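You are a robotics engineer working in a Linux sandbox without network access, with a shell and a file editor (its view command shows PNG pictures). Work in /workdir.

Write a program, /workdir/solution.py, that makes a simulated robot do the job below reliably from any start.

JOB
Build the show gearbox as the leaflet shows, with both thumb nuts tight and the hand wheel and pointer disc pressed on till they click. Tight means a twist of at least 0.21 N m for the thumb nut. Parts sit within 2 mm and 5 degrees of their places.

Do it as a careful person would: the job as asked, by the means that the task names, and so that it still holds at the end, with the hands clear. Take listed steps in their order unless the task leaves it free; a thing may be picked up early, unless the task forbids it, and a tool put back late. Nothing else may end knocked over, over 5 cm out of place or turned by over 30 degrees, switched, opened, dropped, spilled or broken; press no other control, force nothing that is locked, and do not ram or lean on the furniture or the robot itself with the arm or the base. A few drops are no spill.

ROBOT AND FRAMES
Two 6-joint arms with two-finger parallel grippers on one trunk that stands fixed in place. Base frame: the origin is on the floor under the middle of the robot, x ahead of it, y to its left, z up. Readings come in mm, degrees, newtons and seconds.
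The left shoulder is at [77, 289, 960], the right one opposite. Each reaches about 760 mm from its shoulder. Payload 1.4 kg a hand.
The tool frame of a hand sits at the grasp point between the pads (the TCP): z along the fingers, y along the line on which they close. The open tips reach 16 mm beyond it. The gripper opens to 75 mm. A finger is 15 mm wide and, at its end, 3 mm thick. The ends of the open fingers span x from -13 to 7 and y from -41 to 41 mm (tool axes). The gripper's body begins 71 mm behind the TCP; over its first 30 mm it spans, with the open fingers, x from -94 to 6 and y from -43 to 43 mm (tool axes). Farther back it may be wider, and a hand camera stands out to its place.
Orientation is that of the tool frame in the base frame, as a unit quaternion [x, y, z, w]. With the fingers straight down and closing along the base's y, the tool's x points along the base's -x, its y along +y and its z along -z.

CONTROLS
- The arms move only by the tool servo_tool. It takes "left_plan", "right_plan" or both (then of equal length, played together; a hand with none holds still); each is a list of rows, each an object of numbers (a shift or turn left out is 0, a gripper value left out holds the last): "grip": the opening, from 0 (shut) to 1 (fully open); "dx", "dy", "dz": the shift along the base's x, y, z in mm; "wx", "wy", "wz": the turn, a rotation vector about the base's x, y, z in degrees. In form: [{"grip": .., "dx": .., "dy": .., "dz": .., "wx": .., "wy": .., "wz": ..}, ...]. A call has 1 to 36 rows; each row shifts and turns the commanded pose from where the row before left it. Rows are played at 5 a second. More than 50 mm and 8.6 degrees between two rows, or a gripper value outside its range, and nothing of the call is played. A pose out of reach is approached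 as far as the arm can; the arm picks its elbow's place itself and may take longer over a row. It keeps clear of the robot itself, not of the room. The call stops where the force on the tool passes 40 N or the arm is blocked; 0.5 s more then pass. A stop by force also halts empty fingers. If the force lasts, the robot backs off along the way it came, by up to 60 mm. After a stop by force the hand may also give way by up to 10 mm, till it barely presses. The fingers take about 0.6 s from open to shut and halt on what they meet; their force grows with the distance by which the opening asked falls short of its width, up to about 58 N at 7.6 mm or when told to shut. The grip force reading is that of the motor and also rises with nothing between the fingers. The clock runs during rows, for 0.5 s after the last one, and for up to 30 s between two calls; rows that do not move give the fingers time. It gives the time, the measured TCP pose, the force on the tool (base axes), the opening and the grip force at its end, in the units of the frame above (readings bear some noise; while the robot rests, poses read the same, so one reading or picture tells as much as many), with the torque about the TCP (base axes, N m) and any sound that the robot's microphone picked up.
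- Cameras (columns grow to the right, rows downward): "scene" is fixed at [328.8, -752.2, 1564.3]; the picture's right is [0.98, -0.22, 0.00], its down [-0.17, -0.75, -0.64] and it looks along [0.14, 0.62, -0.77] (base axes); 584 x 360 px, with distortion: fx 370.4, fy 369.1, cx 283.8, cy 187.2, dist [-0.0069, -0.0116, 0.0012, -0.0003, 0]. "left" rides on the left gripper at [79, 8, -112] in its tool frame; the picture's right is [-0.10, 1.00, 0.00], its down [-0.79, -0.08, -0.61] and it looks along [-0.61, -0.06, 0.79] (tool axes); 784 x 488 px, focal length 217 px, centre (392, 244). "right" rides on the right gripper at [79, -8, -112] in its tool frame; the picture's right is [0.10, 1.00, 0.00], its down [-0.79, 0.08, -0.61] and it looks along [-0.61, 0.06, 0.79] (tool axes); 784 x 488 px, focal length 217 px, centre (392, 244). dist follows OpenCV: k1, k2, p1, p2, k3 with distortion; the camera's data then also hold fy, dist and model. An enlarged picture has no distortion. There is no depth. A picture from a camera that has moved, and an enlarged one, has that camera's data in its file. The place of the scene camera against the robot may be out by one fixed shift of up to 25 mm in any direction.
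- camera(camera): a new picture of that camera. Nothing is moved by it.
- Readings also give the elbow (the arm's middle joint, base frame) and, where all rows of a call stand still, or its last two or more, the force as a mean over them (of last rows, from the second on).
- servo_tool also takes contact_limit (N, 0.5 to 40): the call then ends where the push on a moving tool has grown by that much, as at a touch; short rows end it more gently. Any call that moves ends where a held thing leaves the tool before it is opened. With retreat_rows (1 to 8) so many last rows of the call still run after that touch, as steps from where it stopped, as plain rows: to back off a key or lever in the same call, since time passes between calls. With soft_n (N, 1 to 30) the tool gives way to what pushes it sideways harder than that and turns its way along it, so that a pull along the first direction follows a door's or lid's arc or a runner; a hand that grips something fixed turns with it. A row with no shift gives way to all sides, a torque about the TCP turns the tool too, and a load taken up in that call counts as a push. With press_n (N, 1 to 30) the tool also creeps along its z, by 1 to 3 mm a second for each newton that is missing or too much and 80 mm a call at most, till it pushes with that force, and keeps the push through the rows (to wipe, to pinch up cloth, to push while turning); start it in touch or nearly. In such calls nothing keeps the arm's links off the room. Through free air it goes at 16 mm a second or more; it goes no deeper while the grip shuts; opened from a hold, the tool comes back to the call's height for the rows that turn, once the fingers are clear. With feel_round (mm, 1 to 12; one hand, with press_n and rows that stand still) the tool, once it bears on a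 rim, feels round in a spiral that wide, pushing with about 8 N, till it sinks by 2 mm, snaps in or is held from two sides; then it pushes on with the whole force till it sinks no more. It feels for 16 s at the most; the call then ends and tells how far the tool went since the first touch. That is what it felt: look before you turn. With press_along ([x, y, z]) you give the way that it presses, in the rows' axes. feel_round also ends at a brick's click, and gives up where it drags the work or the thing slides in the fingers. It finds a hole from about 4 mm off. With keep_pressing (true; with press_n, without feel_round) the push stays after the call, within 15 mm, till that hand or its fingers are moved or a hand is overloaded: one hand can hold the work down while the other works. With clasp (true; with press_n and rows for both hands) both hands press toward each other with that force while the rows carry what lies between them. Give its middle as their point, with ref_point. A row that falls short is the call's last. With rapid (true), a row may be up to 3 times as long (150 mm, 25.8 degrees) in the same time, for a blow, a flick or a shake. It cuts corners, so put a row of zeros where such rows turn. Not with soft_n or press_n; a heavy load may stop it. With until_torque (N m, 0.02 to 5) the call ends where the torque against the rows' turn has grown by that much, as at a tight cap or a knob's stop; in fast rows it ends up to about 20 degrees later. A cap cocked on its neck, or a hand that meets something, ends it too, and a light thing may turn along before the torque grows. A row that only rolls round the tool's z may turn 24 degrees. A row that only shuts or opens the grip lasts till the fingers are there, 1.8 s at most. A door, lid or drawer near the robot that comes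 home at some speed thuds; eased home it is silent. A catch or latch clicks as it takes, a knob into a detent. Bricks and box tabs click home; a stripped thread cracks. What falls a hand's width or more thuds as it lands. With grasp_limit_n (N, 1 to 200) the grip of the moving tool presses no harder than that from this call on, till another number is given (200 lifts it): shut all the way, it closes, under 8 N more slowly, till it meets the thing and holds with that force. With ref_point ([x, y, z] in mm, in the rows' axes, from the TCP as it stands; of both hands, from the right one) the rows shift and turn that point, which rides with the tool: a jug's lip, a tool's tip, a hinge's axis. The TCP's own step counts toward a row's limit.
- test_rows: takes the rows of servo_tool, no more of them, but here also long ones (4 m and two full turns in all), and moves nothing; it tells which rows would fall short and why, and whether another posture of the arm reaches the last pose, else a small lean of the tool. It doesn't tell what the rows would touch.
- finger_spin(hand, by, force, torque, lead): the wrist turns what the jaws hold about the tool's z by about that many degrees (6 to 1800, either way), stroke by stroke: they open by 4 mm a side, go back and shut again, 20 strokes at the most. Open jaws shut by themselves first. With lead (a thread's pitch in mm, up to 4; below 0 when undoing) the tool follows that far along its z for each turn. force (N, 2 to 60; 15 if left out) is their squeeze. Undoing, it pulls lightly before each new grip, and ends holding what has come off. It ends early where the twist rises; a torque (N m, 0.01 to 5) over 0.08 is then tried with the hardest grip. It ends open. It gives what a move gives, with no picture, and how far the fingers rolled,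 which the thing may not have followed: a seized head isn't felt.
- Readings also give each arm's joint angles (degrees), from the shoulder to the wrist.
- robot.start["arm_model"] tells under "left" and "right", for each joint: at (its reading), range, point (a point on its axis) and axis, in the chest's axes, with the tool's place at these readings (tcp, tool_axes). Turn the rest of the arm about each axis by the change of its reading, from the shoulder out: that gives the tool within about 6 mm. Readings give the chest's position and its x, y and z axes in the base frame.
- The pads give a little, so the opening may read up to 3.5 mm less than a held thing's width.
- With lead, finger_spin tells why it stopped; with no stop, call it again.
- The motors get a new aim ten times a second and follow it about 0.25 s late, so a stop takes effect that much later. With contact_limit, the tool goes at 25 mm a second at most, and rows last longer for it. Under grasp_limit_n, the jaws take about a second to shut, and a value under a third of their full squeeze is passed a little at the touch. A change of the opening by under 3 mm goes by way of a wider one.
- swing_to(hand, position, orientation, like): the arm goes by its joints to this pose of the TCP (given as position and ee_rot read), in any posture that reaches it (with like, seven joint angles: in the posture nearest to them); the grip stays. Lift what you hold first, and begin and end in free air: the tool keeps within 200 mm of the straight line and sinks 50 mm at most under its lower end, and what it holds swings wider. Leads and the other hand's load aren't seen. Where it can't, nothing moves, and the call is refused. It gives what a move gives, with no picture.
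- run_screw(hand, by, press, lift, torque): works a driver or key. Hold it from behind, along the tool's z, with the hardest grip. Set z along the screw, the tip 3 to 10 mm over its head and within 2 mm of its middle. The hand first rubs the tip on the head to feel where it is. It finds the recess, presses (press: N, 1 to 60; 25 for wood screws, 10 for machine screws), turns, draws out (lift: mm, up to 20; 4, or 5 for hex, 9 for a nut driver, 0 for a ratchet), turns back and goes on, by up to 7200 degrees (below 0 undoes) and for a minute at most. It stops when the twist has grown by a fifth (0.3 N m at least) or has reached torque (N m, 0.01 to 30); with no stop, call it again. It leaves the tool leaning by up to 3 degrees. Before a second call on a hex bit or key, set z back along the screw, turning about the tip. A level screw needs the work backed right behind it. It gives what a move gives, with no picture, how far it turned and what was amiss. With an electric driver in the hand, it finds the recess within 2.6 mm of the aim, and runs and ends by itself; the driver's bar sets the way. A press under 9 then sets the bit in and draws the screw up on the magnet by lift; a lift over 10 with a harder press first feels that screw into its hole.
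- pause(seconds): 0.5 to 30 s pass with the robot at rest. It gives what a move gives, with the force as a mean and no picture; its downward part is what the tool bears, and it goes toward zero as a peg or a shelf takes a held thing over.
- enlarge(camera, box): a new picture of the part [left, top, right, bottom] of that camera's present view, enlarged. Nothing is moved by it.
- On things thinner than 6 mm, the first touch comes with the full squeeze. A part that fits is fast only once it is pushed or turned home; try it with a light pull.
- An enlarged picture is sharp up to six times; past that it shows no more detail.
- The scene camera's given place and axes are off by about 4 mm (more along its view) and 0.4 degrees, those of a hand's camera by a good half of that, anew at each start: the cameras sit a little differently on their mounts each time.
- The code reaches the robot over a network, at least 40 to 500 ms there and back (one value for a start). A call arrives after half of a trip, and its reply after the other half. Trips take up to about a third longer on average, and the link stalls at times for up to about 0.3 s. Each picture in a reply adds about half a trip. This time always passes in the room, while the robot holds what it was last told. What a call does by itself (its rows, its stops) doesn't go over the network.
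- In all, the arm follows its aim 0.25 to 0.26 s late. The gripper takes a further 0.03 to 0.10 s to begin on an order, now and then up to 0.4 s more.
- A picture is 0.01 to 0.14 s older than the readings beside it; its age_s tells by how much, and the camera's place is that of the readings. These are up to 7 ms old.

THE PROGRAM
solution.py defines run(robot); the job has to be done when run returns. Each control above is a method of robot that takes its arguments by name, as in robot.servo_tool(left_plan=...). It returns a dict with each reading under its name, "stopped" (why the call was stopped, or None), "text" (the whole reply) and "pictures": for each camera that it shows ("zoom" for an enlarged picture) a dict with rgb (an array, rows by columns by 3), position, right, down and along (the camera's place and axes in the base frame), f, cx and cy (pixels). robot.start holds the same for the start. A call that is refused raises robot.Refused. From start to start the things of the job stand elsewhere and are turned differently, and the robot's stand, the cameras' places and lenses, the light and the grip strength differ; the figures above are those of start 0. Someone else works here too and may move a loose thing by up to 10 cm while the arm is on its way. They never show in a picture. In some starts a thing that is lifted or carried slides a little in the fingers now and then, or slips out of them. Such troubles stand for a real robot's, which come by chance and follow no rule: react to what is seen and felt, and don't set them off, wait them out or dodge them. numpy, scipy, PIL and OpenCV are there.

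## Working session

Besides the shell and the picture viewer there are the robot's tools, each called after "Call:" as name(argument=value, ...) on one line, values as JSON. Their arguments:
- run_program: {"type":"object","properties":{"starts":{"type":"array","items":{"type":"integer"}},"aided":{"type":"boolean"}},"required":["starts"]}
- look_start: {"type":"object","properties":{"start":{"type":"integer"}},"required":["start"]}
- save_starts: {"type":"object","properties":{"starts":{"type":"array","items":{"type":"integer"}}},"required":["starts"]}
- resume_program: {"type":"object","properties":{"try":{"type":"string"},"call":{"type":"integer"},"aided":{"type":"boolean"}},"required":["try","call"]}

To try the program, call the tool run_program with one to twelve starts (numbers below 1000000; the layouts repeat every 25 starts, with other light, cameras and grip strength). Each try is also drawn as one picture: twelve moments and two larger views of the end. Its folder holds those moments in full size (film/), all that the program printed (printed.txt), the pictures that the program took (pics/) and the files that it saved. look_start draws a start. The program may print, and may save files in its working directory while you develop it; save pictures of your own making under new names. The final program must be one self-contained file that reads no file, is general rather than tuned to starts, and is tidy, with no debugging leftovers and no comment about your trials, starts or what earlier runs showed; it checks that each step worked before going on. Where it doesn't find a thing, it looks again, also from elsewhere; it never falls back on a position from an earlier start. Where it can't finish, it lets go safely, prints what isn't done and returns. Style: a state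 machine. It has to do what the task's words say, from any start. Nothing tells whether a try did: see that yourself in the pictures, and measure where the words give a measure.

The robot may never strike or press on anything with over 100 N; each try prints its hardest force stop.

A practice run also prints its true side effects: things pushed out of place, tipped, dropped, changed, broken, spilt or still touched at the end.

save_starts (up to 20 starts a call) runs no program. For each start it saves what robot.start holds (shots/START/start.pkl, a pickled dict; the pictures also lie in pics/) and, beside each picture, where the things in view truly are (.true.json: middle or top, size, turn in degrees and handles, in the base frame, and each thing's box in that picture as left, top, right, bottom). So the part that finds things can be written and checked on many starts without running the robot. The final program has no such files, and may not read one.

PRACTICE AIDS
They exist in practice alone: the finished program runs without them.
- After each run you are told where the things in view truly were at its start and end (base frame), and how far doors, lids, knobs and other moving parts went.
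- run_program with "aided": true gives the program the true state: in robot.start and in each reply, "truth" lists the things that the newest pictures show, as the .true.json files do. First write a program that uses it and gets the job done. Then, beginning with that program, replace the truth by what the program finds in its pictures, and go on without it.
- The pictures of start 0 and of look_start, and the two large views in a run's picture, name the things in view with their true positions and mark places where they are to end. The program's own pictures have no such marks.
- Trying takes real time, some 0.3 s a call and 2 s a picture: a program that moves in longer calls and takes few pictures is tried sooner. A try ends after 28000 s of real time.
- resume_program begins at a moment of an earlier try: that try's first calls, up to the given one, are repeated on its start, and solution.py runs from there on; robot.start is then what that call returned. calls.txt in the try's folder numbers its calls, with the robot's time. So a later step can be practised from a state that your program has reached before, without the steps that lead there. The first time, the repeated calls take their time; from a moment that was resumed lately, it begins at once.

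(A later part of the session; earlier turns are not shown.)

```bash
cd /workdir && cat src/55_find.py src/60_plan.py
```

```text
# ---------------------------------------------------------------- finding things


def calibrate_mount(arm, whole_views, views):
    """Finds where the camera sits from enlarged pictures of the open fingertips."""
    misses = [difference(view.read_mount, arm.read_mount) for view in whole_views]
    arm.read_mount = nudged(arm.read_mount, np.mean(misses, 0))
    fingers = Shape(finger(-1, views[0].opening / 2, 2) + finger(1, views[0].opening / 2, 2), spacing=0.5)
    fingers.sharp[:] = False
    for view in views:
        view.frame = arm.read_mount
    fit = search(fingers, [np.eye(4)], views, box_grid(1.5, 12, 12), blur=0.8)
    fit = search(fingers, [fit.frame], views, box_grid(0.5, 2.5, 5), blur=0.3)
    fit = search(fingers, [fit.frame], views, box_grid(0.2, 0.8, 1.6), blur=0.15)
    arm.mount_shift = -fit.frame[:3, 3]


BENCH_TINT = np.array([0.59, 0.69, 0.80])
# Ranges of hue, saturation and brightness, in pictures balanced so that the bench has its usual tint.
COLOURS = {
    "red": ((-25, 10), (0.4, 1), (0.2, 9)),
    "orange": ((12, 32), (0.4, 1), (0.3, 9)),
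    "brass": ((30, 54), (0.35, 1), (0.12, 9)),
    "yellow": ((38, 68), (0.35, 1), (0.25, 9)),
    "green": ((105, 165), (0.35, 1), (0.15, 9)),
    "blue": ((200, 235), (0.47, 1), (0.25, 9)),
    "grey": ((-25, 335), (0, 0.2), (0, 9)),
    "bench": ((198, 222), (0.2, 0.44), (0.28, 9)),
}


def bench_colour(views):
    """The bench's colour as one camera sees it."""
    spots = grid(([12, 0, 0], 16), ([0, 12, 0], 40)) + [430, 0, BENCH]
    seen = []
    for view in views:
        pixels, weight = sight(view, spots)
        seen.append(sample(view.rgb, pixels[weight > 0]))
    return np.median(np.concatenate(seen), 0)


def colour_masks(view):
    hsv = cv2.cvtColor(smoothed(view) * np.float32(BENCH_TINT / view.arm.bench_colour), cv2.COLOR_RGB2HSV)
    hsv[..., 0] = (hsv[..., 0] + 25) % 360 - 25
    return {colour: cv2.inRange(hsv, *np.array(ranges, float).T) for colour, ranges in COLOURS.items()}


def sight(view, points):
    """Pixels of room points in a whole picture, and how well it shows each: 0 if not at all."""
    if "hand" not in view.cache:
        view.cache["hand"] = hand_mask(view).astype(np.uint8)
    pixels, depth = view.project(points)
    distance = norm(points - view.eye)
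    steepness = (view.eye[2] - points[..., 2]) / distance
    shown = view.shows(pixels, depth) & (sample(view.cache["hand"], pixels) == 0) & (steepness > 0.3)
    return pixels, shown * steepness * (200 / distance) ** 2


def views_of(views, point, count):
    """The whole pictures that show a point best."""
    weights = np.array([sight(view, point[None])[1][0] for view in views])
    return [views[k] for k in np.argsort(-weights)[:count] if weights[k] > 0.06 * weights.max()]


class Mosaic:
    """The bench from above: at each spot, the share of the pictures that see a colour there."""

    STEP, CORNER, SIZE = 2.0, np.array([130.0, -760.0]), (340, 700)

    def __init__(self, views, height):
        spots = self.CORNER + self.STEP * np.moveaxis(np.indices(self.SIZE), 0, -1)
        self.views, self.spots = views, np.dstack([spots, np.full(self.SIZE, BENCH + height)])
        self.weight, votes = np.zeros(self.SIZE, np.float32), dict.fromkeys(COLOURS, 0)
        for view in views:
            pixels, weight = map(np.float32, sight(view, self.spots))
            self.weight += weight
            for colour, mask in colour_masks(view).items():
                votes[colour] += weight * sample(mask, pixels)
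        self.shares = {colour: votes[colour] / (255 * self.weight + 1e-6) for colour in COLOURS}
        self.bare = np.minimum(3 * self.shares["bench"], 1)

    def blobs(self, kind, rest):
        """Poses at which the outline of a part, resting like this, covers a patch of its colour."""
        corners = apply(rest, kind.shape.corners)
        corners = corners[ConvexHull(corners[:, :2]).vertices]
        reach = norm(corners[:, :2])
        half = int(reach.max() / self.STEP) + 8
        is_round = np.ptp(corners[:, :2], axis=0).min() > 1.8 * reach.max()
        yaws = [0.0] if is_round else np.linspace(0, 180, int(0.7 * reach.max()) + 4, endpoint=False)
        best, best_yaw = np.zeros(self.SIZE, np.float32), np.zeros(self.SIZE)
        for yaw in yaws:
            inside = np.zeros((2 * half + 1,) * 2, np.uint8)
            cv2.fillConvexPoly(inside, np.int32((corners @ turn([0, 0, -yaw]))[:, 1::-1] / self.STEP + half + 0.5), 1)
            away = cv2.distanceTransform(1 - inside, cv2.DIST_L2, 3)
            around = (away > 2) & (away < 6)
            inside, around = (np.float32(area / area.sum()) for area in (inside, around))
            coloured = np.minimum(2 * cv2.filter2D(self.shares[kind.colour], -1, inside), 1)
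            score = coloured * cv2.filter2D(self.bare, -1, around - inside)
            best_yaw[score > best], best = yaw, np.maximum(best, score)
        best = cv2.GaussianBlur(best, (0, 0), 1)
        peaks = np.argwhere((best == ndimage.maximum_filter(best, 15)) & (best > 0.2))
        peaks = sorted(map(tuple, peaks), key=lambda peak: -best[peak])
        return [(pose([*self.spots[peak][:2], BENCH], turn([0, 0, best_yaw[peak]])) @ rest, best[peak])
                for peak in peaks]


@dataclass(eq=False)
class Thing:
    kind: Kind
    frame: np.ndarray
    merit: float = 0.0
    placed: bool = False

    @property
    def middle(self):
        return apply(self.frame, self.kind.shape.middle)

    def box(self, margin):
        corners = self.kind.shape.corners
        return apply(self.frame, block(*zip(corners.min(0) - margin, corners.max(0) + margin)))


def in_the_way(things, hand=()):
    """For a view, the bodies that may hide something: its own hand, these things and another hand."""
    return lambda view: [*hand_bodies(view.tool, view.opening), *hand,
                         *((thing.kind.shape, thing.frame) for thing in things)]


def locate(kind, frame, views, across, height, others=()):
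    """Fits a part that rests roughly at this pose, turned any way about the vertical."""
    hiding, middle = in_the_way(others), kind.shape.middle
    shifts, blur, fallen = box_grid(1.3, across, height), 0.9, 20 < lean_of(frame) < 160
    for step, count in ((15, 24),) if fallen else kind.spins or ((0, 1),):
        frames = [turn_about(apply(frame, middle), step * k * UP) @ frame for k in range(count)]
        frame = search(kind.shape, frames, views, shifts, hiding, blur).frame
        fit = refine(kind.shape, frame, views, spread(2, max(height / 3, 0.4), 0.5, 3 + 5 * fallen), hiding,
                     pivot=middle, reaches=(2.5, 1.6, 1.0, 0.6, 0.4))
        frame, shifts, blur = fit.frame, np.zeros((1, 3)), 0.4
    return fit


def candidates(mosaic, kind, rest, count, known, height=1.3):
    """Things of one kind that the mosaic seems to show resting like this, where no known thing is."""
    blobs = [(frame, score) for frame, score in mosaic.blobs(kind, rest)
             if not any(overlap(Thing(kind, frame), other) for other in known)]
    for frame, score in blobs[:14]:
        views = views_of(mosaic.views, frame[:3, 3], 6 if kind.shape.radius < 50 else 12)
        fit = locate(kind, frame, views, 10, height, known)
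        if fit.support > 0.45:
            yield Thing(kind, fit.frame, fit.support + 0.4 * score)
        count -= fit.support > 0.72
        if not count:
            return


def best_of(things, wanted):
    """The likeliest things of the wanted kinds that don't stand in each other."""
    found, wanted = [], list(wanted)
    for thing in sorted(things, key=lambda thing: -thing.merit):
        note("  candidate", thing.kind.name, thing.middle, lean_of(thing.frame), thing.merit)  # dev
        if thing.kind in wanted and not any(overlap(thing, other) for other in found):
            wanted.remove(thing.kind)
            found.append(thing)
    return found


def find(mosaic, wanted, known, height=1.3):
    """Things of the wanted kinds that stand as they were laid out."""
    return best_of([thing for kind in dict.fromkeys(wanted) for thing in
                    candidates(mosaic, kind, pose(kind.raised * UP), wanted.count(kind), known, height)], wanted)


def find_strays(mosaic, wanted, known):
    """Things of the wanted kinds that rest on the bench in any way."""
    things = []
    for kind in dict.fromkeys(wanted):
        rests = [kind.resting(lean) for lean in (0,) + kind.leans] + [pose(kind.raised * UP)] * (kind is BRIDGE)
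        things += [thing for rest in rests for thing in candidates(mosaic, kind, rest, wanted.count(kind), known)]
    return best_of(things, wanted)


def support_for(thing, views, things):
    """How well whole pictures bear out that a thing is where it is thought to be."""
    hiding = in_the_way([other for other in things if other is not thing])
    return refine(thing.kind.shape, thing.frame, views_of(views, thing.middle, 8), spread(0.7, 0.4, 0.3, 2), hiding).support


def overlap(one, other):
    """Whether, seen from above, the middle of either thing lies on the other."""
    plumb = np.arange(-30, 31, 3)[:, None] * UP
    return any(a.kind.shape.distance(apply(inverse(a.frame), b.middle + plumb)).min() < 3
               for a, b in ((one, other), (other, one)))


def thing_equations(views, things, reach):
    """Normal equations for the views' poses from the outlines of things that stand on the bench."""
    matrix, pull, updates = np.zeros((6 * len(views),) * 2), np.zeros(6 * len(views)), []
    for thing in things:
        centre, hiding = thing.frame[:3, 3], in_the_way([other for other in things if other is not thing])
        own = np.linalg.inv(spread(10, 0.4, 0.25, 5))
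        own_pull = own @ difference(thing.frame, standing(thing.frame, thing.kind.raised))
        mixed = np.zeros((len(pull), 6))
        for view in views_of(views, centre, 14):
            contour = Contour(view, thing.kind.shape, thing.frame, hiding(view), most=300)
            if len(contour.index) > 8:
                block, drag = contour.equations(thing.frame, reach)
                carry = -np.block([[np.eye(3), -np.radians(skew(centre - view.eye))], [np.zeros((3, 3)), np.eye(3)]])
                part = slice(6 * views.index(view), 6 * views.index(view) + 6)
                own, own_pull, mixed[part] = own + block, own_pull - drag, carry.T @ block
                matrix[part, part] += carry.T @ block @ carry
                pull[part] -= carry.T @ drag
        matrix -= mixed @ np.linalg.solve(own, mixed.T)
        pull -= mixed @ np.linalg.solve(own, own_pull)
        updates.append((own, own_pull, mixed))

    def move_things(view_steps):
        for thing, (own, own_pull, mixed) in zip(things, updates):
            thing.frame = nudged(thing.frame, -np.linalg.solve(own, own_pull + view_steps @ mixed))

    return matrix, pull, move_things


def standing(frame, height=0.0):
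    """The pose set upright, at this height above the bench."""
    return pose([*frame[:2, 3], BENCH + height], turn(turn_between(frame[:3, 2], UP)) @ frame[:3, :3])


def calibrate_by_things(arms, views, things, reaches):
    for reach in reaches:
        matrix, pull, move_things = thing_equations(views, things, reach)
        move_things(adjust(arms, views, matrix, pull))
# ---------------------------------------------------------------- planning

FINGERTIP = block((-3, 6.3), (0, 3), (12, 15.8))
FINGER_SKIN = np.concatenate([skin(*each) for each in zip([FINGERTIP] + finger(1), (2, 2.5, 4, 5, 7))])
CAMERA = pose([79, 0, -112], turn([0, -38, 0]))
BODY_SKIN = np.concatenate([skin(block((-97, 10), (-48, 48), (-100, -66)), 8),
                            skin(apply(CAMERA, block((-15, 15), (-25, 25), (-15, 15))), 5),
                            skin(block((0, 60), (-12, 12), (-120, -104)), 6)])


def hand_skin(opening):
    one = FINGER_SKIN + [0, opening / 2, 0]
    return np.r_[one, one * [1, -1, 1], BODY_SKIN]


class Terrain:
    """The heights of all that stands on the bench, in 1 mm cells, and the same grown sideways by margins."""

    MARGINS, TRUNK = (0, 1.5, 3, 5, 8, 14), (150, 400)

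    def __init__(self, things, clutter):
        heights = clutter.copy()
        solids = [apply(thing.frame, solid) for thing in things for solid in thing.kind.shape.solids]
        for corners in sorted(solids, key=lambda corners: corners[:, 2].max()):
            outline = cv2.convexHull(np.int32((corners[:, :2] - Mosaic.CORNER)[:, ::-1] * 16))
            cv2.fillConvexPoly(heights, outline, int(np.clip(corners[:, 2].max() - BENCH, 0, 255)), shift=4)
        self.maps = [cv2.dilate(heights, np.uint8(np.hypot(*np.mgrid[-14:15, -14:15]) <= margin))
                     for margin in self.MARGINS]

    def headroom(self, points, level):
        """How far the lowest of these points is above the terrain, grown by that level's margin."""
        cells = np.clip(np.int32(points[:, :2] - Mosaic.CORNER + 0.5), 0, np.array(self.maps[0].shape) - 1)
        return np.min(points[:, 2] - BENCH - self.maps[level][cells[:, 0], cells[:, 1]])

    def clearance(self, points):
        """The greatest margin that these points keep; below 0 if they touch something."""
        if ((points[:, 0] < self.TRUNK[0]) & (np.abs(points[:, 1]) < self.TRUNK[1])).any():
            return -1
        return max((margin for level, margin in enumerate(self.MARGINS) if self.headroom(points, level) > 0), default=-1)

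    def above(self, tool, points):
        """The tool pose raised until these points of the tool are well clear of everything."""
        return shifted(tool, max(10 - self.headroom(apply(tool, points), -2), 0) * UP)

    def route(self, arm, goal, points):
        """Tool poses up to the goal that take these points of the tool over all in between."""
        start = arm.tool
        swing = arm.yaw_at(goal) - arm.yaw_at(start)
        step = difference(turn_about(goal[:3, 3], -swing * UP) @ goal, start)
        count = int(max(norm(step[:2]) / 10, (abs(swing) + norm(step[3:])) / 4)) + 1
        poses = [nudged(nudged(start, share * step), np.r_[0, 0, 0, share * swing * UP])
                 for share in np.linspace(0, 1, count + 1)]
        needed = np.array([tool[2, 3] + 14 - self.headroom(apply(tool, points), -1) for tool in poses])
        needed = ndimage.maximum_filter1d(needed, 9)
        needed = np.minimum(np.maximum.accumulate(needed), np.maximum.accumulate(needed[::-1])[::-1])
        lifted = [shifted(tool, max(height - tool[2, 3], 0) * UP) for tool, height in zip(poses, needed)]
        return [arm.within_reach(tool) for tool in lifted[:-1:3] + [lifted[-1], goal]]

    def free_spots(self, radius):
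        """Well spread spots of the bench before the robot that have this much room, the roomiest first."""
        room, spots = ndimage.distance_transform_edt(self.maps[0] == 0), []

        def room_at(spot):
            return room[tuple(np.int32(spot[:2] - Mosaic.CORNER))]

        for spot in sorted(grid(([10, 0, 0], 10), ([0, 10, 0], 36)) + [380, 0, BENCH], key=room_at, reverse=True):
            if room_at(spot) > radius and all(norm(spot - other) > 90 for other in spots):
                spots.append(spot)
        return spots


def clutter_heights(mosaic, things):
    """Heights for the large things at the back of the bench that are no part of the kit."""
    taken = (mosaic.bare < 0.5) & (mosaic.spots[..., 0] > 560) & (mosaic.weight > 0)
    for thing in things:
        taken &= thing.kind.shape.radius + 15 < norm((mosaic.spots - thing.middle)[..., :2])
    beyond_bench = np.maximum.accumulate(mosaic.bare > 0.9, axis=0)
    depth = ndimage.distance_transform_edt(ndimage.binary_opening(taken & beyond_bench, iterations=6)) * Mosaic.STEP
    return np.uint8(np.kron(np.minimum((depth > 0) * 60 + 3 * depth, 220), np.ones((2, 2))))


def grasp_pose(kind, frame, yaw, tilt):
    """The tool pose whose pads are on a part's axis, the fingertips as far along it as its kind asks."""
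    rotation = hand_rotation(yaw, tilt)
    axis, tips = frame[:3, 2], (FINGERTIP - PAD) @ rotation.T
    pad = apply(frame, kind.tips * UP) - (tips @ axis).min() * axis
    floor = BENCH if kind is BRIDGE else apply(frame, kind.shape.corners)[:, 2].min()
    pad[2] = max(pad[2], floor + 1 - tips[:, 2].min())
    return pose(pad - rotation @ PAD, rotation)


def grasps(kind, frame):
    """Pairs of a pose that the part may be said to have and hand headings that all hold it alike."""
    if kind is BRIDGE:
        return [(frame, heading(frame[:3, 0]) + np.array([0, 180]))]
    if lean_of(frame) < 10:
        return [(frame, np.arange(0, 360, 10))]
    frames = [frame] + [turn_about(apply(frame, kind.shape.middle), 180 * UP) @ frame] * (kind in REVERSIBLE)
    return [(each, [heading(side * frame[:3, 2])]) for each in frames for side in (-1, 1)]


def spun(kind, frame, step):
    return [turn_about(apply(frame, kind.shape.middle), angle * UP) @ frame for angle in range(0, 360, step)]


@dataclass
class Plan:
    """One move of a part: the arm, the part's pose in its tool frame, and the poses between which it goes."""
    cost: float = np.inf
    arm: Arm = None
    hold: np.ndarray = None
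    source: np.ndarray = None
    target: np.ndarray = None
    to_seat: bool = True

    def __lt__(self, other):
        return self.cost < other.cost


class Planner:
    """Finds the grasps for one part that keep best clear of other things and of the joints' limits."""

    TILTS = (12, 20, 4, 28, -5, 34, 39, -15, 44, 48, 52, -27, -35, -41)

    def __init__(self, arms, kind, terrain):
        self.arms, self.kind, self.terrain = arms, kind, terrain

    def cheapest(self, arm, tools, gap, rise, bound=np.inf):
        """The cost and the pose of the best of these for a hand open by a gap a side; None if all pass the bound."""
        def awkwardness(tool):
            yaw, tilt = hand_angles(tool)
            return (wrap(yaw - heading(tool[:3, 3] - arm.foot)) / 60) ** 2 + ((tilt - 12) / 20) ** 2

        best, points = None, hand_skin(self.kind.width + 2 * gap)
        for tool in sorted(filter(arm.may_reach, tools), key=awkwardness):
            cost = awkwardness(tool)
            clearance = self.terrain.clearance(apply(tool, points)) if cost < bound else -1
            cost += 30 / (1 + clearance) ** 1.5 if clearance >= 0 else np.inf
            slack = min(arm.slack(tool), arm.slack(shifted(tool, rise * UP))) if cost < bound else -1
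            if slack > 1 and cost + 12 / slack < bound:
                bound, best = cost + 12 / slack, tool
        return bound, best

    def delivery(self, arm, hold, targets, rise, bound=np.inf):
        cost, tool = self.cheapest(arm, [target @ inverse(hold) for target in targets], 3, rise, bound)
        return Plan() if tool is None else Plan(cost, arm, hold, target=tool @ hold)

    def pickings(self, source):
        """For each way to hold the part: the arm, the part's pose and the tool poses that give that hold."""
        for tilt, arm, (frame, yaws) in itertools.product(self.TILTS, self.arms, grasps(self.kind, source)):
            yield arm, frame, [grasp_pose(self.kind, frame, yaw, tilt) for yaw in yaws]

    def can_pick(self, source, bound):
        return any(self.cheapest(arm, tools, 6, 50, bound)[0] < bound for arm, _, tools in self.pickings(source))

    def move(self, source, targets, rise=50):
        """The best way to take the part in one go to any of the targets."""
        best = Plan()
        for arm, frame, tools in self.pickings(source):
            cost, tool = self.cheapest(arm, tools, 6, 50, best.cost)
            if tool is not None:
                plan = self.delivery(arm, inverse(tool) @ frame, targets, rise, best.cost - cost)
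                best = min(best, replace(plan, cost=cost + plan.cost, source=frame))
        return best

    def stops(self, frame):
        """Lists of poses at free spots of the bench: upright, or leaning as the part does now."""
        for spot in self.terrain.free_spots(self.kind.shape.ball[1] + 8):
            yield spun(self.kind, pose(spot), 15)
            if lean_of(frame) > 10:
                foot = np.r_[apply(frame, self.kind.shape.middle)[:2], apply(frame, self.kind.shape.corners)[:, 2].min()]
                yield from ([each] for each in spun(self.kind, shifted(frame, spot - foot), 60))

    def toward(self, source, seats, rise):
        """The first move toward a seat: straight there, or to a stop on the bench if that is much easier."""
        best = self.move(source, seats, rise)
        for stops in self.stops(source) if best.cost > 12 + lean_of(source) / 6 else ():
            first = self.move(source, stops)
            if first.cost + 8 < best.cost:
                onward = self.move(first.target, seats, rise).cost
                if onward == np.inf and lean_of(first.target) > 10:
                    onward = 10 + self.move(first.target, spun(self.kind, standing(first.target), 15)).cost
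                best = min(best, replace(first, cost=first.cost + onward + 5, to_seat=False))
        return best

    def stroke(self, frame):
        """The arm and its tool poses, clockwise, for the longest easy turn of an upright part."""
        runs = []
        for tilt, arm in itertools.product(self.TILTS[:4], self.arms):
            tools = [grasp_pose(self.kind, frame, heading(frame[:3, 3] - arm.foot) + yaw, tilt)
                     for yaw in range(64, -65, -8)]
            gains = [(10 - self.cheapest(arm, [tool], 6, 40, 10)[0], tool) for tool in tools]
            for _, run in itertools.groupby(gains, key=lambda pair: pair[0] > 0):
                gain, poses = zip(*run)
                runs.append((sum(gain), arm, poses))
        gain, arm, poses = max(runs, key=lambda run: run[0])
        return arm, poses if gain > 0 else ()
```

```bash
cd /workdir && sed -n 1,300p src/70_machine.py
```

```text
# ---------------------------------------------------------------- the state machine

# Poses of the left hand from which the bench is surveyed: x, y, z, heading and tilt. The right hand mirrors them.
SURVEY = ((300, 470, 930, 20, 0), (430, 450, 895, 5, 18), (330, 400, 900, -45, 8), (480, 320, 915, -10, 15),
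          (310, 290, 885, 5, 30), (260, 210, 930, -55, 0), (390, 170, 880, 20, 20), (560, 160, 920, -15, 35),
          (290, 80, 930, 0, 0), (390, 30, 870, -50, 32), (350, -30, 905, -15, 15), (530, -40, 890, -30, 42))
SURVEY_CHANGES = ((0, 0, 0, 0, 0), (0, 30, 10, -15, 3), (-10, -20, 0, 15, 3))
FINGERTIPS = block((-15, 12), (-47, 47), (-25, 24))
LANDMARKS = [BASE, BRIDGE, SHORT, SHORT, LONG, BUSH, BUSH, POINTER]
SEEN = 0.45        # the share of a part's edges that pictures have to bear out
TIGHT = 0.35       # N m beyond the wrist's own friction
MOST_SETBACKS = 8  # in one step


class Builder:
    """Each state is a method that does its work, checks it and returns the next state."""

    def __init__(self, robot):
        self.arms = [Arm(robot, side) for side in ("left", "right")]
        self.arm, self.steps, self.things = self.arms[0], list(STEPS), []
        self.part = self.plan = self.hold = None
        self.clutter = np.zeros(2 * np.array(Mosaic.SIZE), np.uint8)
        self.surveys = self.setbacks = 0
        self.calibrated = self.fastened = False

    @property
    def step(self):
        return self.steps[0]

    @property
    def idle_arm(self):
        return self.arms[1 - self.arms.index(self.arm)]

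    @property
    def others(self):
        return [thing for thing in self.things if thing is not self.part]

    @property
    def base(self):
        return self.known(BASE)

    def known(self, kind):
        return next((thing for thing in self.things if thing.kind is kind), None)

    def loose(self, kind):
        return [thing for thing in self.things if thing.kind is kind and not thing.placed]

    def terrain(self):
        return Terrain(self.things if self.hold is None else self.others, self.clutter)

    def setback(self, trouble, state):
        print(f"{self.step.kind.name}: {trouble}")
        note("SETBACK", self.step.kind.name, trouble)  # dev
        self.setbacks += 1
        return state if self.setbacks <= MOST_SETBACKS else self.put_aside

    # Going places.

    def go_above(self, arm, tool, opening=None):
        """Takes a hand, with what it holds, over everything to a safe height above a pose."""
        terrain, points = self.terrain(), hand_skin(arm.opening)
        if opening is not None:
            points = np.r_[points, hand_skin(opening), hand_skin((opening + arm.opening) / 2)]
        if self.hold is not None and arm is self.arm:
            points = np.r_[points, apply(self.hold, self.part.kind.skin)]
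        route = terrain.route(arm, terrain.above(tool, points), points)
        if opening is not None and route[0][2, 3] > arm.tool[2, 3] + 8:
            arm.move(route[0], stride=15)
        return arm.move(*route, stride=33, settle=2, opening=opening)

    def park(self, arm):
        """Takes an arm aside, to where its camera sees the base past its fingers."""
        place = np.array([270, 440 * arm.outward, 950])
        yaw = heading(self.base.middle - place) + 55 * arm.outward if self.base else 0
        goal = pose(place, hand_rotation(yaw, 5))
        for _ in range(3):
            if norm(difference(goal, arm.tool)) > 25:
                self.go_above(arm, goal, 8)

    def withdraw(self):
        """Lifts the hand straight out from between things."""
        arm, points = self.arm, hand_skin(self.arm.opening)
        if self.hold is not None:
            points = np.r_[points, apply(self.hold, self.part.kind.skin)]
        arm.move(arm.within_reach(self.terrain().above(arm.tool, points)), stride=8, settle=2)

    def let_go(self):
        self.arm.relax()
        self.arm.grip(self.part.kind.width + 6)
        self.hold = None
        self.withdraw()

    # Finding the parts.

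    def survey(self):
        """Photographs the bench with both hands and takes stock; the first time, it calibrates the arms too."""
        views, change = [], SURVEY_CHANGES[self.surveys % len(SURVEY_CHANGES)]
        self.surveys += 1
        self.park(self.arm)
        self.park(self.idle_arm)
        for arm in self.arms:
            own, fingertips = [], []
            for k, (x, y, z, yaw, tilt) in enumerate(np.add(SURVEY, change)):
                self.go_above(arm, pose([x, y * arm.outward, z], hand_rotation(yaw * arm.outward, tilt)), FULL_OPENING)
                own.append(arm.look())
                if k % 3 == 2 and not self.calibrated:
                    fingertips.append(arm.look(apply(arm.tool, FINGERTIPS)))
            self.park(arm)
            if fingertips:
                calibrate_mount(arm, own, fingertips)
            arm.bench_colour = bench_colour(own)
            views += own
        if not self.calibrated:
            self.calibrated = self.calibrate(views)
            if not self.calibrated:
                return self.setback("the base and the kit aren't made out", self.survey)
        self.take_stock(views)
        note("found", *(f"{t.kind.name} {t.middle.round()} {t.merit:.2f};" for t in self.things if not t.placed))  # dev
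        keep_views(views, self)  # dev
        return self.choose

    def calibrate(self, views):
        if not calibrate_by_spots(self.arms, views):
            return False
        calibrate_by_things(self.arms, views, find(Mosaic(views, 12), LANDMARKS, [], 9), (4, 3, 2, 1.2))
        self.things = find(Mosaic(views, 17), [BASE, BRIDGE, FULL_HOLDER], [])
        self.things += find(Mosaic(views, 9), [kind for kind in self.missing() if not kind.raised], self.things)
        if not self.base or len(self.things) < 10:
            return False
        calibrate_by_things(self.arms, views, self.things, (2, 1.2, 0.7, 0.7))
        note("errors", *(f"{a.errors} {a.mount_shift}" for a in self.arms))  # dev
        self.clutter = clutter_heights(Mosaic(views, 0), self.things)
        self.base.placed = True
        if holder := self.known(FULL_HOLDER):
            holder.kind = HOLDER
        if bridge := self.known(BRIDGE):
            self.things.append(Thing(REST, standing(bridge.frame)))
        return True

    def missing(self):
        """The kinds of the parts that are still to be put on and whose whereabouts aren't known."""
        needed = [step.kind for step in self.steps if step.action != "tighten"]
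        return [kind for kind in dict.fromkeys(needed) for _ in range(needed.count(kind) - len(self.loose(kind)))]

    def shift_assembly(self, frame):
        motion = frame @ inverse(self.base.frame)
        for thing in self.things:
            if thing.placed:
                thing.frame = motion @ thing.frame

    def take_stock(self, views):
        """Forgets the things that have gone from their places and seeks all that are missing."""
        base, mosaic = self.base, Mosaic(views, 9)
        note("stock", *(f"{t.kind.name} {support_for(t, views, self.things):.2f};" for t in self.things if not t.placed or t is base))  # dev
        self.things = [thing for thing in self.things
                       if thing.placed or thing.kind is REST or support_for(thing, views, self.things) > SEEN]
        if support_for(base, views, self.things) < SEEN:
            for found in find(mosaic, [BASE], [thing for thing in self.things if not thing.placed]):
                self.shift_assembly(max(spun(BASE, found.frame, 180), key=lambda frame: frame[:3, 0] @ base.frame[:3, 0]))
        if not self.known(HOLDER):
            self.things += find(mosaic, [HOLDER], self.things)
        for holder, x in itertools.product(self.loose(HOLDER), SHAFTS):
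            shaft = Thing(SHAFT, standing(holder.frame @ pose([x, 0, 0]), SHAFT.raised))
            if (SHAFT in self.missing() and not any(overlap(shaft, other) for other in self.loose(SHAFT))
                    and support_for(shaft, views, self.things) > SEEN):
                self.things.append(shaft)
        self.things += find_strays(mosaic, self.missing(), self.things)
        for bridge, rest in zip(self.loose(BRIDGE), self.loose(REST)):
            if bridge.frame[2, 3] > BENCH + BRIDGE.raised / 2:
                rest.frame = standing(bridge.frame)
        if self.step.kind in self.missing():
            seat, half = self.seat(), (self.step.entry - self.step.seat) / 2
            fit = locate(self.step.kind, shifted(seat, half * UP), views_of(views, seat[:3, 3], 8), 1, half, self.things)
            note("on its axis", difference(fit.frame, seat), fit.support)  # dev
            if fit.support > SEEN and self.on_axis(fit.frame):
                self.things.append(Thing(self.step.kind, fit.frame))

    # Picking a part up.

    def place(self, step, spin=0.0):
        return self.base.frame @ pose([step.x, 0, step.seat], turn(spin * UP))

    def seat(self, spin=0.0):
        """The pose in which the step's part belongs, at the spin nearest to this one that fits what is built."""
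        kind = self.step.kind
        if kind is BRIDGE:
            spin -= wrap(spin, 180)
        if kind in DRIVEN_BY:
            spin -= wrap(spin + self.spin_of(self.known(DRIVEN_BY[kind]).frame) * 11 / 21, 360 / 21)
        return self.place(self.step, spin)

    def spin_of(self, frame):
        return heading(self.base.frame[:3, :3].T @ frame[:3, 0])

    def on_axis(self, frame):
        """Whether a part at this pose is already on the step's pin or in its hole."""
        x, y, z = apply(inverse(self.base.frame), frame[:3, 3])
        return np.hypot(x - self.step.x, y) < 3 and self.step.seat - 3 < z < self.step.entry and lean_of(frame) < 10

    def parts_by_ease(self):
        """The loose parts that suit this step, first the one that leaves the least stretching for all of them."""
        kind = self.step.kind
        if begun := [part for part in self.loose(kind) if self.on_axis(part.frame)]:
            return begun
        places = [apply(self.base.frame, [step.x, 0, 0]) for step in self.steps
                  if (step.kind, step.action) == (kind, self.step.action)]

        def stretching(parts):
            return sum(min(norm(part.middle - arm.foot) ** 6 + norm(place - arm.foot) ** 6 for arm in self.arms)
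                       for part, place in zip(parts, places))

        return dict.fromkeys(parts[0] for parts in sorted(itertools.permutations(self.loose(kind)), key=stretching))

    def early_fetches(self):
        """Far parts that the gearbox would cut off by the time of their turn, with plans to bring them nearer."""
        for kind, k in {step.kind: k for k, step in enumerate(self.steps) if step.action != "tighten"}.items():
            built = [Thing(step.kind, self.place(step)) for step in self.steps[:k]]
            used_up = {step.kind for step in self.steps[:k]}
            left = [thing for thing in self.things if thing.placed or thing.kind not in used_up | {kind}]
            for part in self.loose(kind):
                if k and min(norm((part.middle - arm.foot)[:2]) for arm in self.arms) > 550:
                    later = Planner(self.arms, kind, Terrain(built + left, self.clutter))
                    if not later.can_pick(part.frame, 16):
                        stops = (stops for stops in later.stops(part.frame) if later.can_pick(stops[0], 2))
                        plan = self.planner(part).move(part.frame, sum(itertools.islice(stops, 6), []))
                        yield replace(plan, to_seat=False), part

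    def planner(self, part):
        return Planner(self.arms, part.kind, Terrain([thing for thing in self.things if thing is not part], self.clutter))

    def best_plan(self):
        for plan, part in self.early_fetches():
            if plan.cost < 20:
                return plan, part
        step, best = self.step, (Plan(), None)
        seats = spun(step.kind, self.seat(), 180 if step.kind is BRIDGE else 15)
        for part in self.parts_by_ease():
            if best[0].cost > 10:
                plan = self.planner(part).toward(part.frame, [part.frame] if self.on_axis(part.frame) else seats,
                                                 step.entry - step.seat + 25)
                best = (plan, part) if plan < best[0] else best
        return best

    def choose(self):
        """Picks the part to move next, and the arm and grasp for it."""
        checkpoint(self)  # dev
        if not self.steps or self.setbacks > MOST_SETBACKS:
            return self.finish
        if self.step.action == "tighten":
            return self.tighten
        if not self.loose(self.step.kind):
            return self.setback("not found", self.survey)
        self.plan, self.part = self.best_plan()
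        if not self.part:
            return self.setback("no grasp reaches it", self.survey)
        self.arm, self.part.frame = self.plan.arm, self.plan.source
        note("plan", self.part.kind.name, self.part.middle, self.arm.side, *(np.array(hand_angles(f @ inverse(self.plan.hold))) for f in (self.plan.source, self.plan.target)), self.plan.cost, "" if self.plan.to_seat else ("RELAY", self.plan.target[:3, 3], lean_of(self.plan.target)))  # dev
        return self.approach

    def approach(self):
        """Goes over the part and checks that it is still there."""
        part, arm, shape = self.part, self.arm, self.part.kind.shape
        self.park(self.idle_arm)
        if not self.go_above(arm, part.frame @ inverse(self.plan.hold), min(part.kind.width + 30, FULL_OPENING)):
            return self.give_up_grasp()
        view, hiding = arm.look(part.box(10)), in_the_way(self.others)
        fit = search(shape, [part.frame], [view], box_grid(0.5, 4, 0), hiding)
        fit = refine(shape, fit.frame, [view], spread(1.0, 0.4, 1.0 if part.kind is SHAFT else 0.2, 3), hiding,
                     part.frame, shape.middle)
        note("hover", difference(fit.frame, part.frame), fit.support)  # dev
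        sketch("hover", [view], [(shape, fit.frame)], hiding)  # dev
        if fit.support < SEEN:
            self.things.remove(part)
            return self.setback("not where it was", self.survey)
        part.frame = fit.frame
        return self.grasp

    def holding(self):
        return -4.5 < self.arm.opening - self.part.kind.width < 2

    def give_up_grasp(self):
        self.arm.barred.append(self.part.frame @ inverse(self.plan.hold))
        self.arm.relax()
        self.withdraw()
        return self.setback("the hand doesn't get there", self.choose if self.setbacks % 2 == 0 else self.survey)

    def grasp(self):
        part, arm = self.part, self.arm
        arm.grip(part.kind.width + 12)
        if not arm.home_in(part.frame @ inverse(self.plan.hold), PAD, 1.2):
            return self.give_up_grasp()
        hold = inverse(arm.tool) @ part.frame  # dev
        arm.grip(0)
        note("grasp", arm.opening, arm.reply[arm.side + "_grasp_force"], arm.force, difference(inverse(arm.tool) @ part.frame, hold))  # dev
        if not self.holding():
            return self.lost
        hold = inverse(arm.tool) @ part.frame
        self.hold = shifted(hold, [0, -apply(hold, part.kind.tips * UP)[1], 0])
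        if self.plan.to_seat:
            self.plan.target = self.seat(self.spin_of(self.plan.target))
```

```bash
cd /workdir && sed -n 300,520p src/70_machine.py; cat src/90_run.py; cat tools/devrun.py; cat /tmp/a.py; cat tools/dev.py
```

```text
            self.plan.target = self.seat(self.spin_of(self.plan.target))
        return self.insert if self.plan.to_seat and self.on_axis(part.frame) else self.carry

    def carry(self):
        arm = self.arm
        arrived = arm.rise(26, stride=7) and self.go_above(arm, self.tool_for(self.depth()))
        note("carried", arm.opening, arm.force, self.offset())  # dev
        if not self.holding():
            return self.lost
        return self.align if arrived else self.setback("the way with it is barred", self.put_aside)

    def lost(self):
        self.let_go()
        self.things.remove(self.part)
        return self.setback("it isn't in the fingers", self.survey)

    # Putting it in.

    def depth(self):
        return self.step.entry - self.step.seat if self.plan.to_seat else 0.0

    def tool_for(self, height):
        """The tool pose that holds the part at this height above its target."""
        return shifted(self.plan.target, height * UP) @ inverse(self.hold)

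    def offset(self):
        return (self.arm.tool @ self.hold - self.plan.target)[:3, 3]

    def register(self, views, hand):
        """Where these views of one camera show the base."""
        base, pivot = self.base, [self.step.x, 0, self.step.entry]
        hiding = in_the_way([thing for thing in self.things if thing is not base], hand)
        fit = search(BASE.shape, [base.frame], views, box_grid(1, 4, 0), hiding, 0.7)
        fit = refine(BASE.shape, fit.frame, views, spread(1.3, 0.6, 0.12, 0.3), hiding, standing(base.frame), pivot,
                     (2, 1.2, 0.7, 0.4), discord=0.01)
        note("register", views[0].arm.side, apply(fit.frame, pivot) - apply(base.frame, pivot), difference(fit.frame, base.frame)[3:], fit.support)  # dev
        return fit.frame if fit.support > 0.35 else base.frame

    def inspect(self):
        """Pictures of the part from both hands, set true against the base, and what may hide the part in them."""
        arm, box = self.arm, self.part.box(12)
        whole, close = arm.look(), arm.look(box)
        across = self.idle_arm.look(np.r_[self.base.box(5), box])
        keep_views([whole, close, across], self, f"in{_D.n:04d}")  # dev
        hand = hand_bodies(close.tool, arm.opening)
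        self.shift_assembly(self.register([whole, close], hand))
        across.frame = self.base.frame @ inverse(self.register([across], hand)) @ across.frame
        return [close, across], in_the_way(self.others, hand)

    def align(self):
        """Measures how the part sits in the fingers, where it may have slid or swung."""
        part, shape = self.part, self.part.kind.shape
        part.frame = self.arm.tool @ self.hold
        views, hiding = self.inspect()
        tool, pivot = views[0].tool, apply(inverse(self.hold), PAD)
        expected = tool @ self.hold
        near = search(shape, [expected], views, box_grid(0.6, 1.8, 1.8), hiding).frame
        fit = refine(shape, near, views, spread(0.8, 1.0, 0.7, 2), hiding, expected, pivot)
        swung = [tool @ turn_about(PAD, [0, angle, 0]) @ self.hold for angle in range(-24, 25, 3)]
        far = search(shape, swung, views, grid((tool[:3, 0], 12), (tool[:3, 2], 12)), hiding, 0.6).frame
        slid = refine(shape, far, views, spread(2, 2, 3, 3), hiding, pivot=pivot, reaches=(2, 1.2, 0.7, 0.4))
        note("in hand", difference(fit.frame, expected), fit.support, "slid", difference(slid.frame, expected), slid.support)  # dev
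        if slid.support > fit.support + 0.04:
            fit = slid
        sketch("hand", views, [(shape, fit.frame), (BASE.shape, self.base.frame)], hiding)  # dev
        if fit.support < 0.8 * SEEN:
            return self.setback("not made out in the fingers", self.put_aside)
        self.hold = inverse(tool) @ fit.frame
        if not self.plan.to_seat:
            return self.set_down
        self.plan.target = self.seat(self.spin_of(fit.frame))
        return self.insert

    def lower(self, line):
        """Lowers the held part toward a tool pose till it bears on something; gives its height then."""
        arm = self.arm
        arm.strain = STILL
        while (height := self.offset()[2]) > -8 and not arm.bearing and self.holding():
            if not arm.steer(line, 5.5 if height > self.depth() - 3 else np.clip(height - 6, 5, 14)):
                break
            note("down", self.offset(), arm.force, arm.strain[:3])  # dev
        note("lowered", self.offset()[2], self.depth())  # dev
        return self.offset()[2]

    def insert(self):
        """Feeds the part onto its pin or into its hole; where it catches, it is lifted, centred and tried again."""
        arm, target = self.arm, self.plan.target
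        height, home = min(self.depth(), self.offset()[2]), 4 if self.step.action == "press on" else 2
        for attempt, angle in enumerate((0, 0, 4, -4, 8)):
            line = turn_about(target[:3, 3], angle * UP * (self.part.kind in DRIVEN_BY)) @ self.tool_for(height + 3.5)
            if height >= home:
                arm.home_in(line, self.hold[:3, 3], 0.9)
            height = self.lower(line)
            if height >= home and attempt in (2, 4) and self.holding():
                arm.relax()
                arm.press(8, 3, feel_round=3)
                note("felt", self.offset(), arm.force)  # dev
                height = self.lower(arm.tool)
            if height < home or not self.holding():
                return self.press_on if self.step.action == "press on" and self.holding() else self.release
            arm.relax()
        if height < self.depth() - 5 and self.setbacks % 2 == 0:
            return self.release
        self.withdraw()
        return self.setback("it doesn't go in", self.align)

    def press_on(self):
        """Presses the part onto its sleeve, harder and harder, till it clicks."""
        arm = self.arm
        arm.clicked = False
        for force in (12, 20, 30):
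            arm.press(force, 15)
            note("press", force, self.offset(), arm.force, lean_of(arm.tool @ self.hold))  # dev
            if arm.clicked:
                break
        self.fastened = True
        return self.release

    def release(self):
        self.part.frame = self.arm.tool @ self.hold
        self.let_go()
        return self.verify

    def tighten(self):
        """Runs a nut down its stud, stroke by stroke, till it stands against a firm twist."""
        self.part = nut = min((thing for thing in self.things if thing.kind is NUT and thing.placed),
                              key=lambda thing: norm(thing.middle - self.seat()[:3, 3]))
        self.arm, poses = self.planner(nut).stroke(self.seat())
        arm, gap, drags = self.arm, max(nut.frame[2, 3] - self.seat()[2, 3], 0), []
        note("strokes", arm.side, len(poses), np.array(hand_angles(poses[0])), gap)  # dev
        self.park(self.idle_arm)
        if len(poses) < 4 or not self.go_above(arm, poses[0], NUT.width + 12):
            return self.setback("no hand can turn it", self.survey)
        lead = THREAD_PITCH * (arm.yaw_at(poses[0]) - arm.yaw_at(poses[-1])) / 360
        for k in range(int((gap + 1.5) / lead)):
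            stroke = [shifted(tool, max(gap - k * lead, 1) * UP) for tool in poses]
            if k:
                arm.relax()
                arm.grip(NUT.width + 12)
                arm.move(*(tool for tool in stroke[::-1] if arm.yaw_at(tool) > arm.yaw_at(arm.tool)), swing=8.5)
            arm.home_in(stroke[0], PAD, 2.0)
            arm.grip(0)
            arm.strain = STILL
            if not self.holding():
                break
            if arm.move(*(shifted(tool, -2 * UP) for tool in stroke[1:]), swing=8.5, until_torque=0.2):
                drags.append(arm.twist)
                note("stroke", k, arm.twist, arm.force, arm.strain)  # dev
            elif self.resists(TIGHT + (np.clip(np.median(drags), 0, 0.25) if drags else 0.1)):
                self.fastened = True
                break
        nut.frame = self.seat()
        self.let_go()
        return self.verify

    def resists(self, twist):
        """Turns the held nut on slowly; True once it has stood twice against this twist."""
        arm, firm = self.arm, 0
        for _ in range(10):
            arm.move(turn_about(self.part.middle, (-0.5 if arm.twist > twist else -3) * UP) @ arm.tool, settle=2)
            note("twist", arm.twist, twist, arm.strain[5], arm.yaw_at(arm.tool))  # dev
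            firm = firm + 1 if arm.twist > twist else 0
            if firm == 2:
                return True
        return False

    def verify(self):
        """Looks whether the part sits at its place now that it is let go."""
        part, shape = self.part, self.part.kind.shape
        part.placed, part.frame = True, self.place(self.step, self.spin_of(part.frame))
        views, hiding = self.inspect()
        heights = np.arange(0, self.step.entry - self.step.seat, 0.5)[:, None] * UP
        fit = search(shape, [part.frame], views, heights, hiding)
        fit = refine(shape, fit.frame, views, spread(0.6, 1, 0.7, 4), hiding, reaches=(1.6, 1.2, 0.7, 0.4))
        gap = fit.frame[2, 3] - part.frame[2, 3]
        note("verify", difference(fit.frame, part.frame), fit.support)  # dev
        sketch("verify", views, [(shape, fit.frame)], hiding)  # dev
        part.frame = fit.frame
        if fit.support > SEEN and gap < 1.8 and (self.fastened or self.step.action == "fit"):
            self.steps, self.setbacks, self.fastened = self.steps[1:], 0, False
            return self.choose
        part.placed = self.step.action == "tighten"
        if fit.support > SEEN or part.placed:
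            return self.setback("not home yet", self.choose)
        self.things.remove(part)
        return self.setback("not at its place", self.survey)

    # Putting things aside, and the end.

    def set_down(self):
        arm = self.arm
        arm.home_in(self.tool_for(5), PAD, 3.0)
        self.lower(arm.tool)
        if not self.holding():
            return self.lost
        self.part.frame = shifted(self.plan.target, self.offset() * [1, 1, 0])
        self.let_go()
        return self.choose

    def put_aside(self):
        """Sets whatever the hand holds down on a free spot of the bench, or else where it came from."""
        if self.hold is None:
            return self.choose
        planner = self.planner(self.part)
        plan = planner.delivery(self.arm, self.hold, sum(planner.stops(self.plan.source), []), 50)
        self.plan = replace(self.plan, target=plan.target if plan.arm else self.plan.source, to_seat=False)
        self.go_above(self.arm, self.tool_for(0))
        return self.set_down

    def finish(self):
        self.park(self.arm)
        self.park(self.idle_arm)
        left = ", ".join(f"{step.action} the {step.kind.name}" for step in self.steps)
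        print(f"Not done: {left}." if left else "The gearbox is built.")
def run(robot):
    builder = Builder(robot)
    state = builder.survey
    while state:
        state = state()
# ---- dev harness
import copy, pickle as _pickle, time as _time, os as _os, sys as _sys, types as _types, re as _re
np.set_printoptions(precision=2,suppress=True,linewidth=300)
_D=_types.SimpleNamespace(f=None,n=0,t0=_time.time(),k=0,stop=None,time=0)
def note(*a):
    if _D.f is None: _D.f=open('notes.txt','w')
    print(f'[{_D.n} {_time.time()-_D.t0:.0f}s]',*[round(float(x),2) if isinstance(x,(float,np.floating)) else x for x in a],file=_D.f,flush=True)
_STD=_re.compile(r"(time|(left|right)_(position|ee_rot|contact_force|mean force|torque|opening|grasp_force|joint angles|elbow)|chest \w+|(left|right) joints allow.*|stops so far|taken|[\d.]+ times; it.*|truth):?( |$)")
def sound(r): return ' | '.join(l for l in r['text'].splitlines() if not _STD.match(l)).replace("the force on the tool changed by as much as was asked; the commanded pose now lies on the row's line, as far along as the tool got",'contact')[:600]
class Counter:
    def __init__(s,robot): s.robot=robot; s.start=robot.start; s.Refused=robot.Refused
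    def __getattr__(s,name):
        def f(**k):
            _D.n+=1; r=getattr(s.robot,name)(**k)
            if name not in('camera','enlarge') and (r.get('stopped') or sound(r)): note('  !',name,'STOP' if r.get('stopped') else '',sound(r))
            if 'truth' in r: _D.truth=r['truth']
            return r
        return f
def _named(): return {**{k.name:k for k in globals().values() if isinstance(k,Kind)},**{n:c for n,c in globals().items() if isinstance(c,type) and c.__module__==Builder.__module__}}
class _P(_pickle.Pickler):
    def persistent_id(s,o):
        if isinstance(o,Kind): return o.name
        if isinstance(o,Counter): return 'robot'
        if isinstance(o,type) and o.__module__==Builder.__module__: return o.__name__
def _load(path,robot=None):
    class U(_pickle.Unpickler):
        def persistent_load(s,i): return robot if i=='robot' else _named()[i]
    return U(open(path,'rb')).load()
def _dump(o,path): _P(open(path,'wb')).dump(o)
class _Stop(BaseException): pass
def checkpoint(b):
    k=len(STEPS)-len(b.steps); note('=== step',k)
    if not _os.path.exists(f'ck{k}.pkl'): _dump((_D.n,b),f'ck{k}.pkl')
    if _D.stop is not None and k>=_D.stop: raise _Stop
    if EXTRA.get('skip') and b.steps and b.steps[0].action=='tighten': b.steps=b.steps[1:]
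def sketch(name,views,items,hiding):
    ims=[]
    for v in views:
        I=v.rgb.copy()
        for n,(shape,frame) in enumerate(items):
            hid=[h for h in hiding(v) if h[0] is not BASE.shape or shape is not BASE.shape]
            for p in Contour(v,shape,frame,hid,most=400).drawn(frame)[0]: cv2.circle(I,tuple(int(round(a*16)) for a in p),10,[(255,0,255),(0,255,0)][n>0],-1,cv2.LINE_AA,4)
        ims.append(I[::-1,::-1,::-1])
    cv2.imwrite(f'sk{_D.n:04d}_{name}.jpg',np.hstack(ims),[1,88])
    if name=='hover': keep_views(views,_D.b,f'sk{_D.n:04d}_{name}')
def keep_views(views,b,name=None):
    vs=[copy.copy(v) for v in views]; b=copy.copy(b); b.clutter=cv2.imencode('.png',b.clutter)[1]
    for v in vs: v.cache={}; v.rgb=cv2.imencode('.png',v.rgb)[1]
    _dump((vs,b),(name or f'sv{_D.n:04d}')+'.pkl')
def load_views(path):
    vs,b=_load(path); b.clutter=cv2.imdecode(b.clutter,0)
    for v in vs: v.rgb=cv2.imdecode(v.rgb,1)
    return vs,b
def run(robot):
    robot=Counter(robot); _D.stop=STOP; _D.keep=False
    if RESUME:
        _D.n,b=_load(RESUME,robot); b.steps=list(STEPS[len(STEPS)-len(b.steps):]); state=b.choose
        fresh=Builder(_types.SimpleNamespace(start=_pickle.load(open('/workdir/shots/0/start.pkl','rb'))))
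        for o,f in zip([b]+b.arms,[fresh]+fresh.arms):
            for k,v in f.__dict__.items(): o.__dict__.setdefault(k,v)
    else:
        b=Builder(robot); state=b.survey
    _D.b=b
    for a in b.arms: a.lens.rgb=None
    try:
        while state:
            note('--',state.__name__); state=state()
            if _time.time()-_D.t0>EXTRA.get('limit',9000): note('TIME UP'); break
    except _Stop: pass
    except Exception:
        import traceback; note('CRASH',traceback.format_exc()); print('CRASH')
    print('steps done',len(STEPS)-len(b.steps),'real',round(_time.time()-_D.t0),'cpu',round(_time.process_time()),'MB',__import__('resource').getrusage(0).ru_maxrss//1024)
exec(open('/workdir/tools/dev.py').read())
checkpoint=lambda b:None
import sys
for s in sys.argv[1:]:
    arms,A,truth,T=load_det(s)
    b=Builder(types.SimpleNamespace(start=pickle.load(open('/workdir/shots/0/start.pkl','rb')))); b.arms=arms; b.arm=arms[0]
    _n=note; note=lambda *a: None if 'candidate' in a[0] or a[0]=='errors' else _n(*a)
    t=time.time(); print(b.calibrate(A),len(b.things),time.time()-t); b.take_stock(A); print(b.missing(),time.time()-t)
    while b.steps:
        t=time.time(); st=b.choose()
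        if st.__name__=='tighten':
            b.part=[x for x in b.things if x.kind is NUT and x.placed][-1]
            b.part=min((x for x in b.things if x.kind is NUT),key=lambda x:norm(x.middle-b.seat()[:3,3]))
            a,p=Planner(b.arms,NUT,Terrain(b.others,b.clutter)).stroke(b.seat()); print('stroke',a.side,len(p),hand_angles(p[0]))
        else: b.part.frame=b.plan.target; b.part.placed=b.plan.to_seat
        if b.plan.to_seat: b.steps.pop(0)
        if time.time()-t>2: print('   t',time.time()-t)
    note=_n
"""offline helpers: exec(open('/workdir/tools/dev.py').read())"""
import pickle, glob, os, sys, types, time, json
_src=''.join(open(f).read()+'\n\n' for f in sorted(glob.glob('/workdir/src/*.py')))
_src+=open('/workdir/tools/devrun.py').read()+'\nnote=print\n'
open('/tmp/all_src.py','w').write(_src)
exec(compile(_src,'/tmp/all_src.py','exec'))
np.set_printoptions(precision=2,suppress=True,linewidth=200)
def read_log(run,pics=True):
    out=[]; f=open(f'/workdir/runs/{run}/log.pkl','rb')
    while True:
        try: out.append(pickle.load(f))
        except Exception: break
    files=sorted([f for f in glob.glob(f'/workdir/runs/{run}/pics/*.png') if not os.path.basename(f).startswith('000_')],key=lambda f:int(os.path.basename(f).split('_')[0]))
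    for n,k,r in out:
        for c,p in r.get('pictures',{}).items():
            if n=='start': p['rgb']=cv2.imdecode(np.frombuffer(p['rgb'],np.uint8),1)
            elif files:
                p['file']=files.pop(0)
                if pics: p['rgb']=cv2.imread(p['file'])[...,::-1]
    return out
def survey_views(run):
    log=read_log(run); robot=types.SimpleNamespace(start=log[0][2]); arms=[Arm(robot,s) for s in ('left','right')]; V=[]; truth={}
    for n,k,r in log:
        for t in r.get('truth',[]): truth[(t['name'],tuple(t['centre']))]=t
        for a in arms:
            if 'left_position' in r: a.update(r)
            if a.side in r['pictures'] or (n=='enlarge' and k['camera']==a.side):
                v=View(r['pictures'].get(a.side) or r['pictures']['zoom']); v.arm,v.joints,v.play,v.opening=a,a.joints,a.play,a.opening; v.frame=a.camera_frame(v,a.errors); V.append(v)
    return arms,V,list(truth.values())
def show(rgb,name='a'): cv2.imwrite(f'/workdir/view/{name}.png',np.ascontiguousarray(np.asarray(rgb)[...,::-1]) if np.ndim(rgb)==3 else rgb)
def tile(ims,cols):
    h=max(i.shape[0] for i in ims); w=max(i.shape[1] for i in ims); rows=-(-len(ims)//cols); M=np.zeros((rows*h,cols*w,3),np.uint8)
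    for k,i in enumerate(ims):
        i=i if i.ndim==3 else np.dstack([i]*3)
        M[k//cols*h:k//cols*h+i.shape[0],k%cols*w:k%cols*w+i.shape[1]]=i
    return M
def overlay(view,items,k=1,others=(),crop=None):
    I=cv2.resize(view.rgb,None,fx=k,fy=k,interpolation=cv2.INTER_CUBIC); allp=[]
    for n,(shape,frame) in enumerate(items):
        c=Contour(view,shape,frame,others,most=900); px=c.drawn(frame)[0]; allp.append(px)
        for p in px: cv2.circle(I,tuple(int(round(((a+.5)*k-.5)*16)) for a in p),12,[(255,0,255),(0,255,0),(255,255,0),(0,255,255)][n%4],-1,cv2.LINE_AA,4)
    if crop is not None and len(allp[0]):
        p=allp[0]*k; lo=np.maximum(p.min(0)-crop,0).astype(int); hi=(p.max(0)+crop).astype(int); I=I[lo[1]:hi[1],lo[0]:hi[0]]
    return np.ascontiguousarray(I[::-1,::-1])
def fitbox(I,w,h):
    s=min(w/I.shape[1],h/I.shape[0]); return cv2.resize(I,None,fx=s,fy=s,interpolation=cv2.INTER_AREA)
KINDS={k.name:k for k in list(globals().values()) if isinstance(k,Kind)}
def load_det(s):
    arms,A,truth,T=pickle.load(open(f'/workdir/cache/det{s}.pkl','rb')); return arms,A,truth,[Thing(KINDS[n],f) for n,f in T]
```

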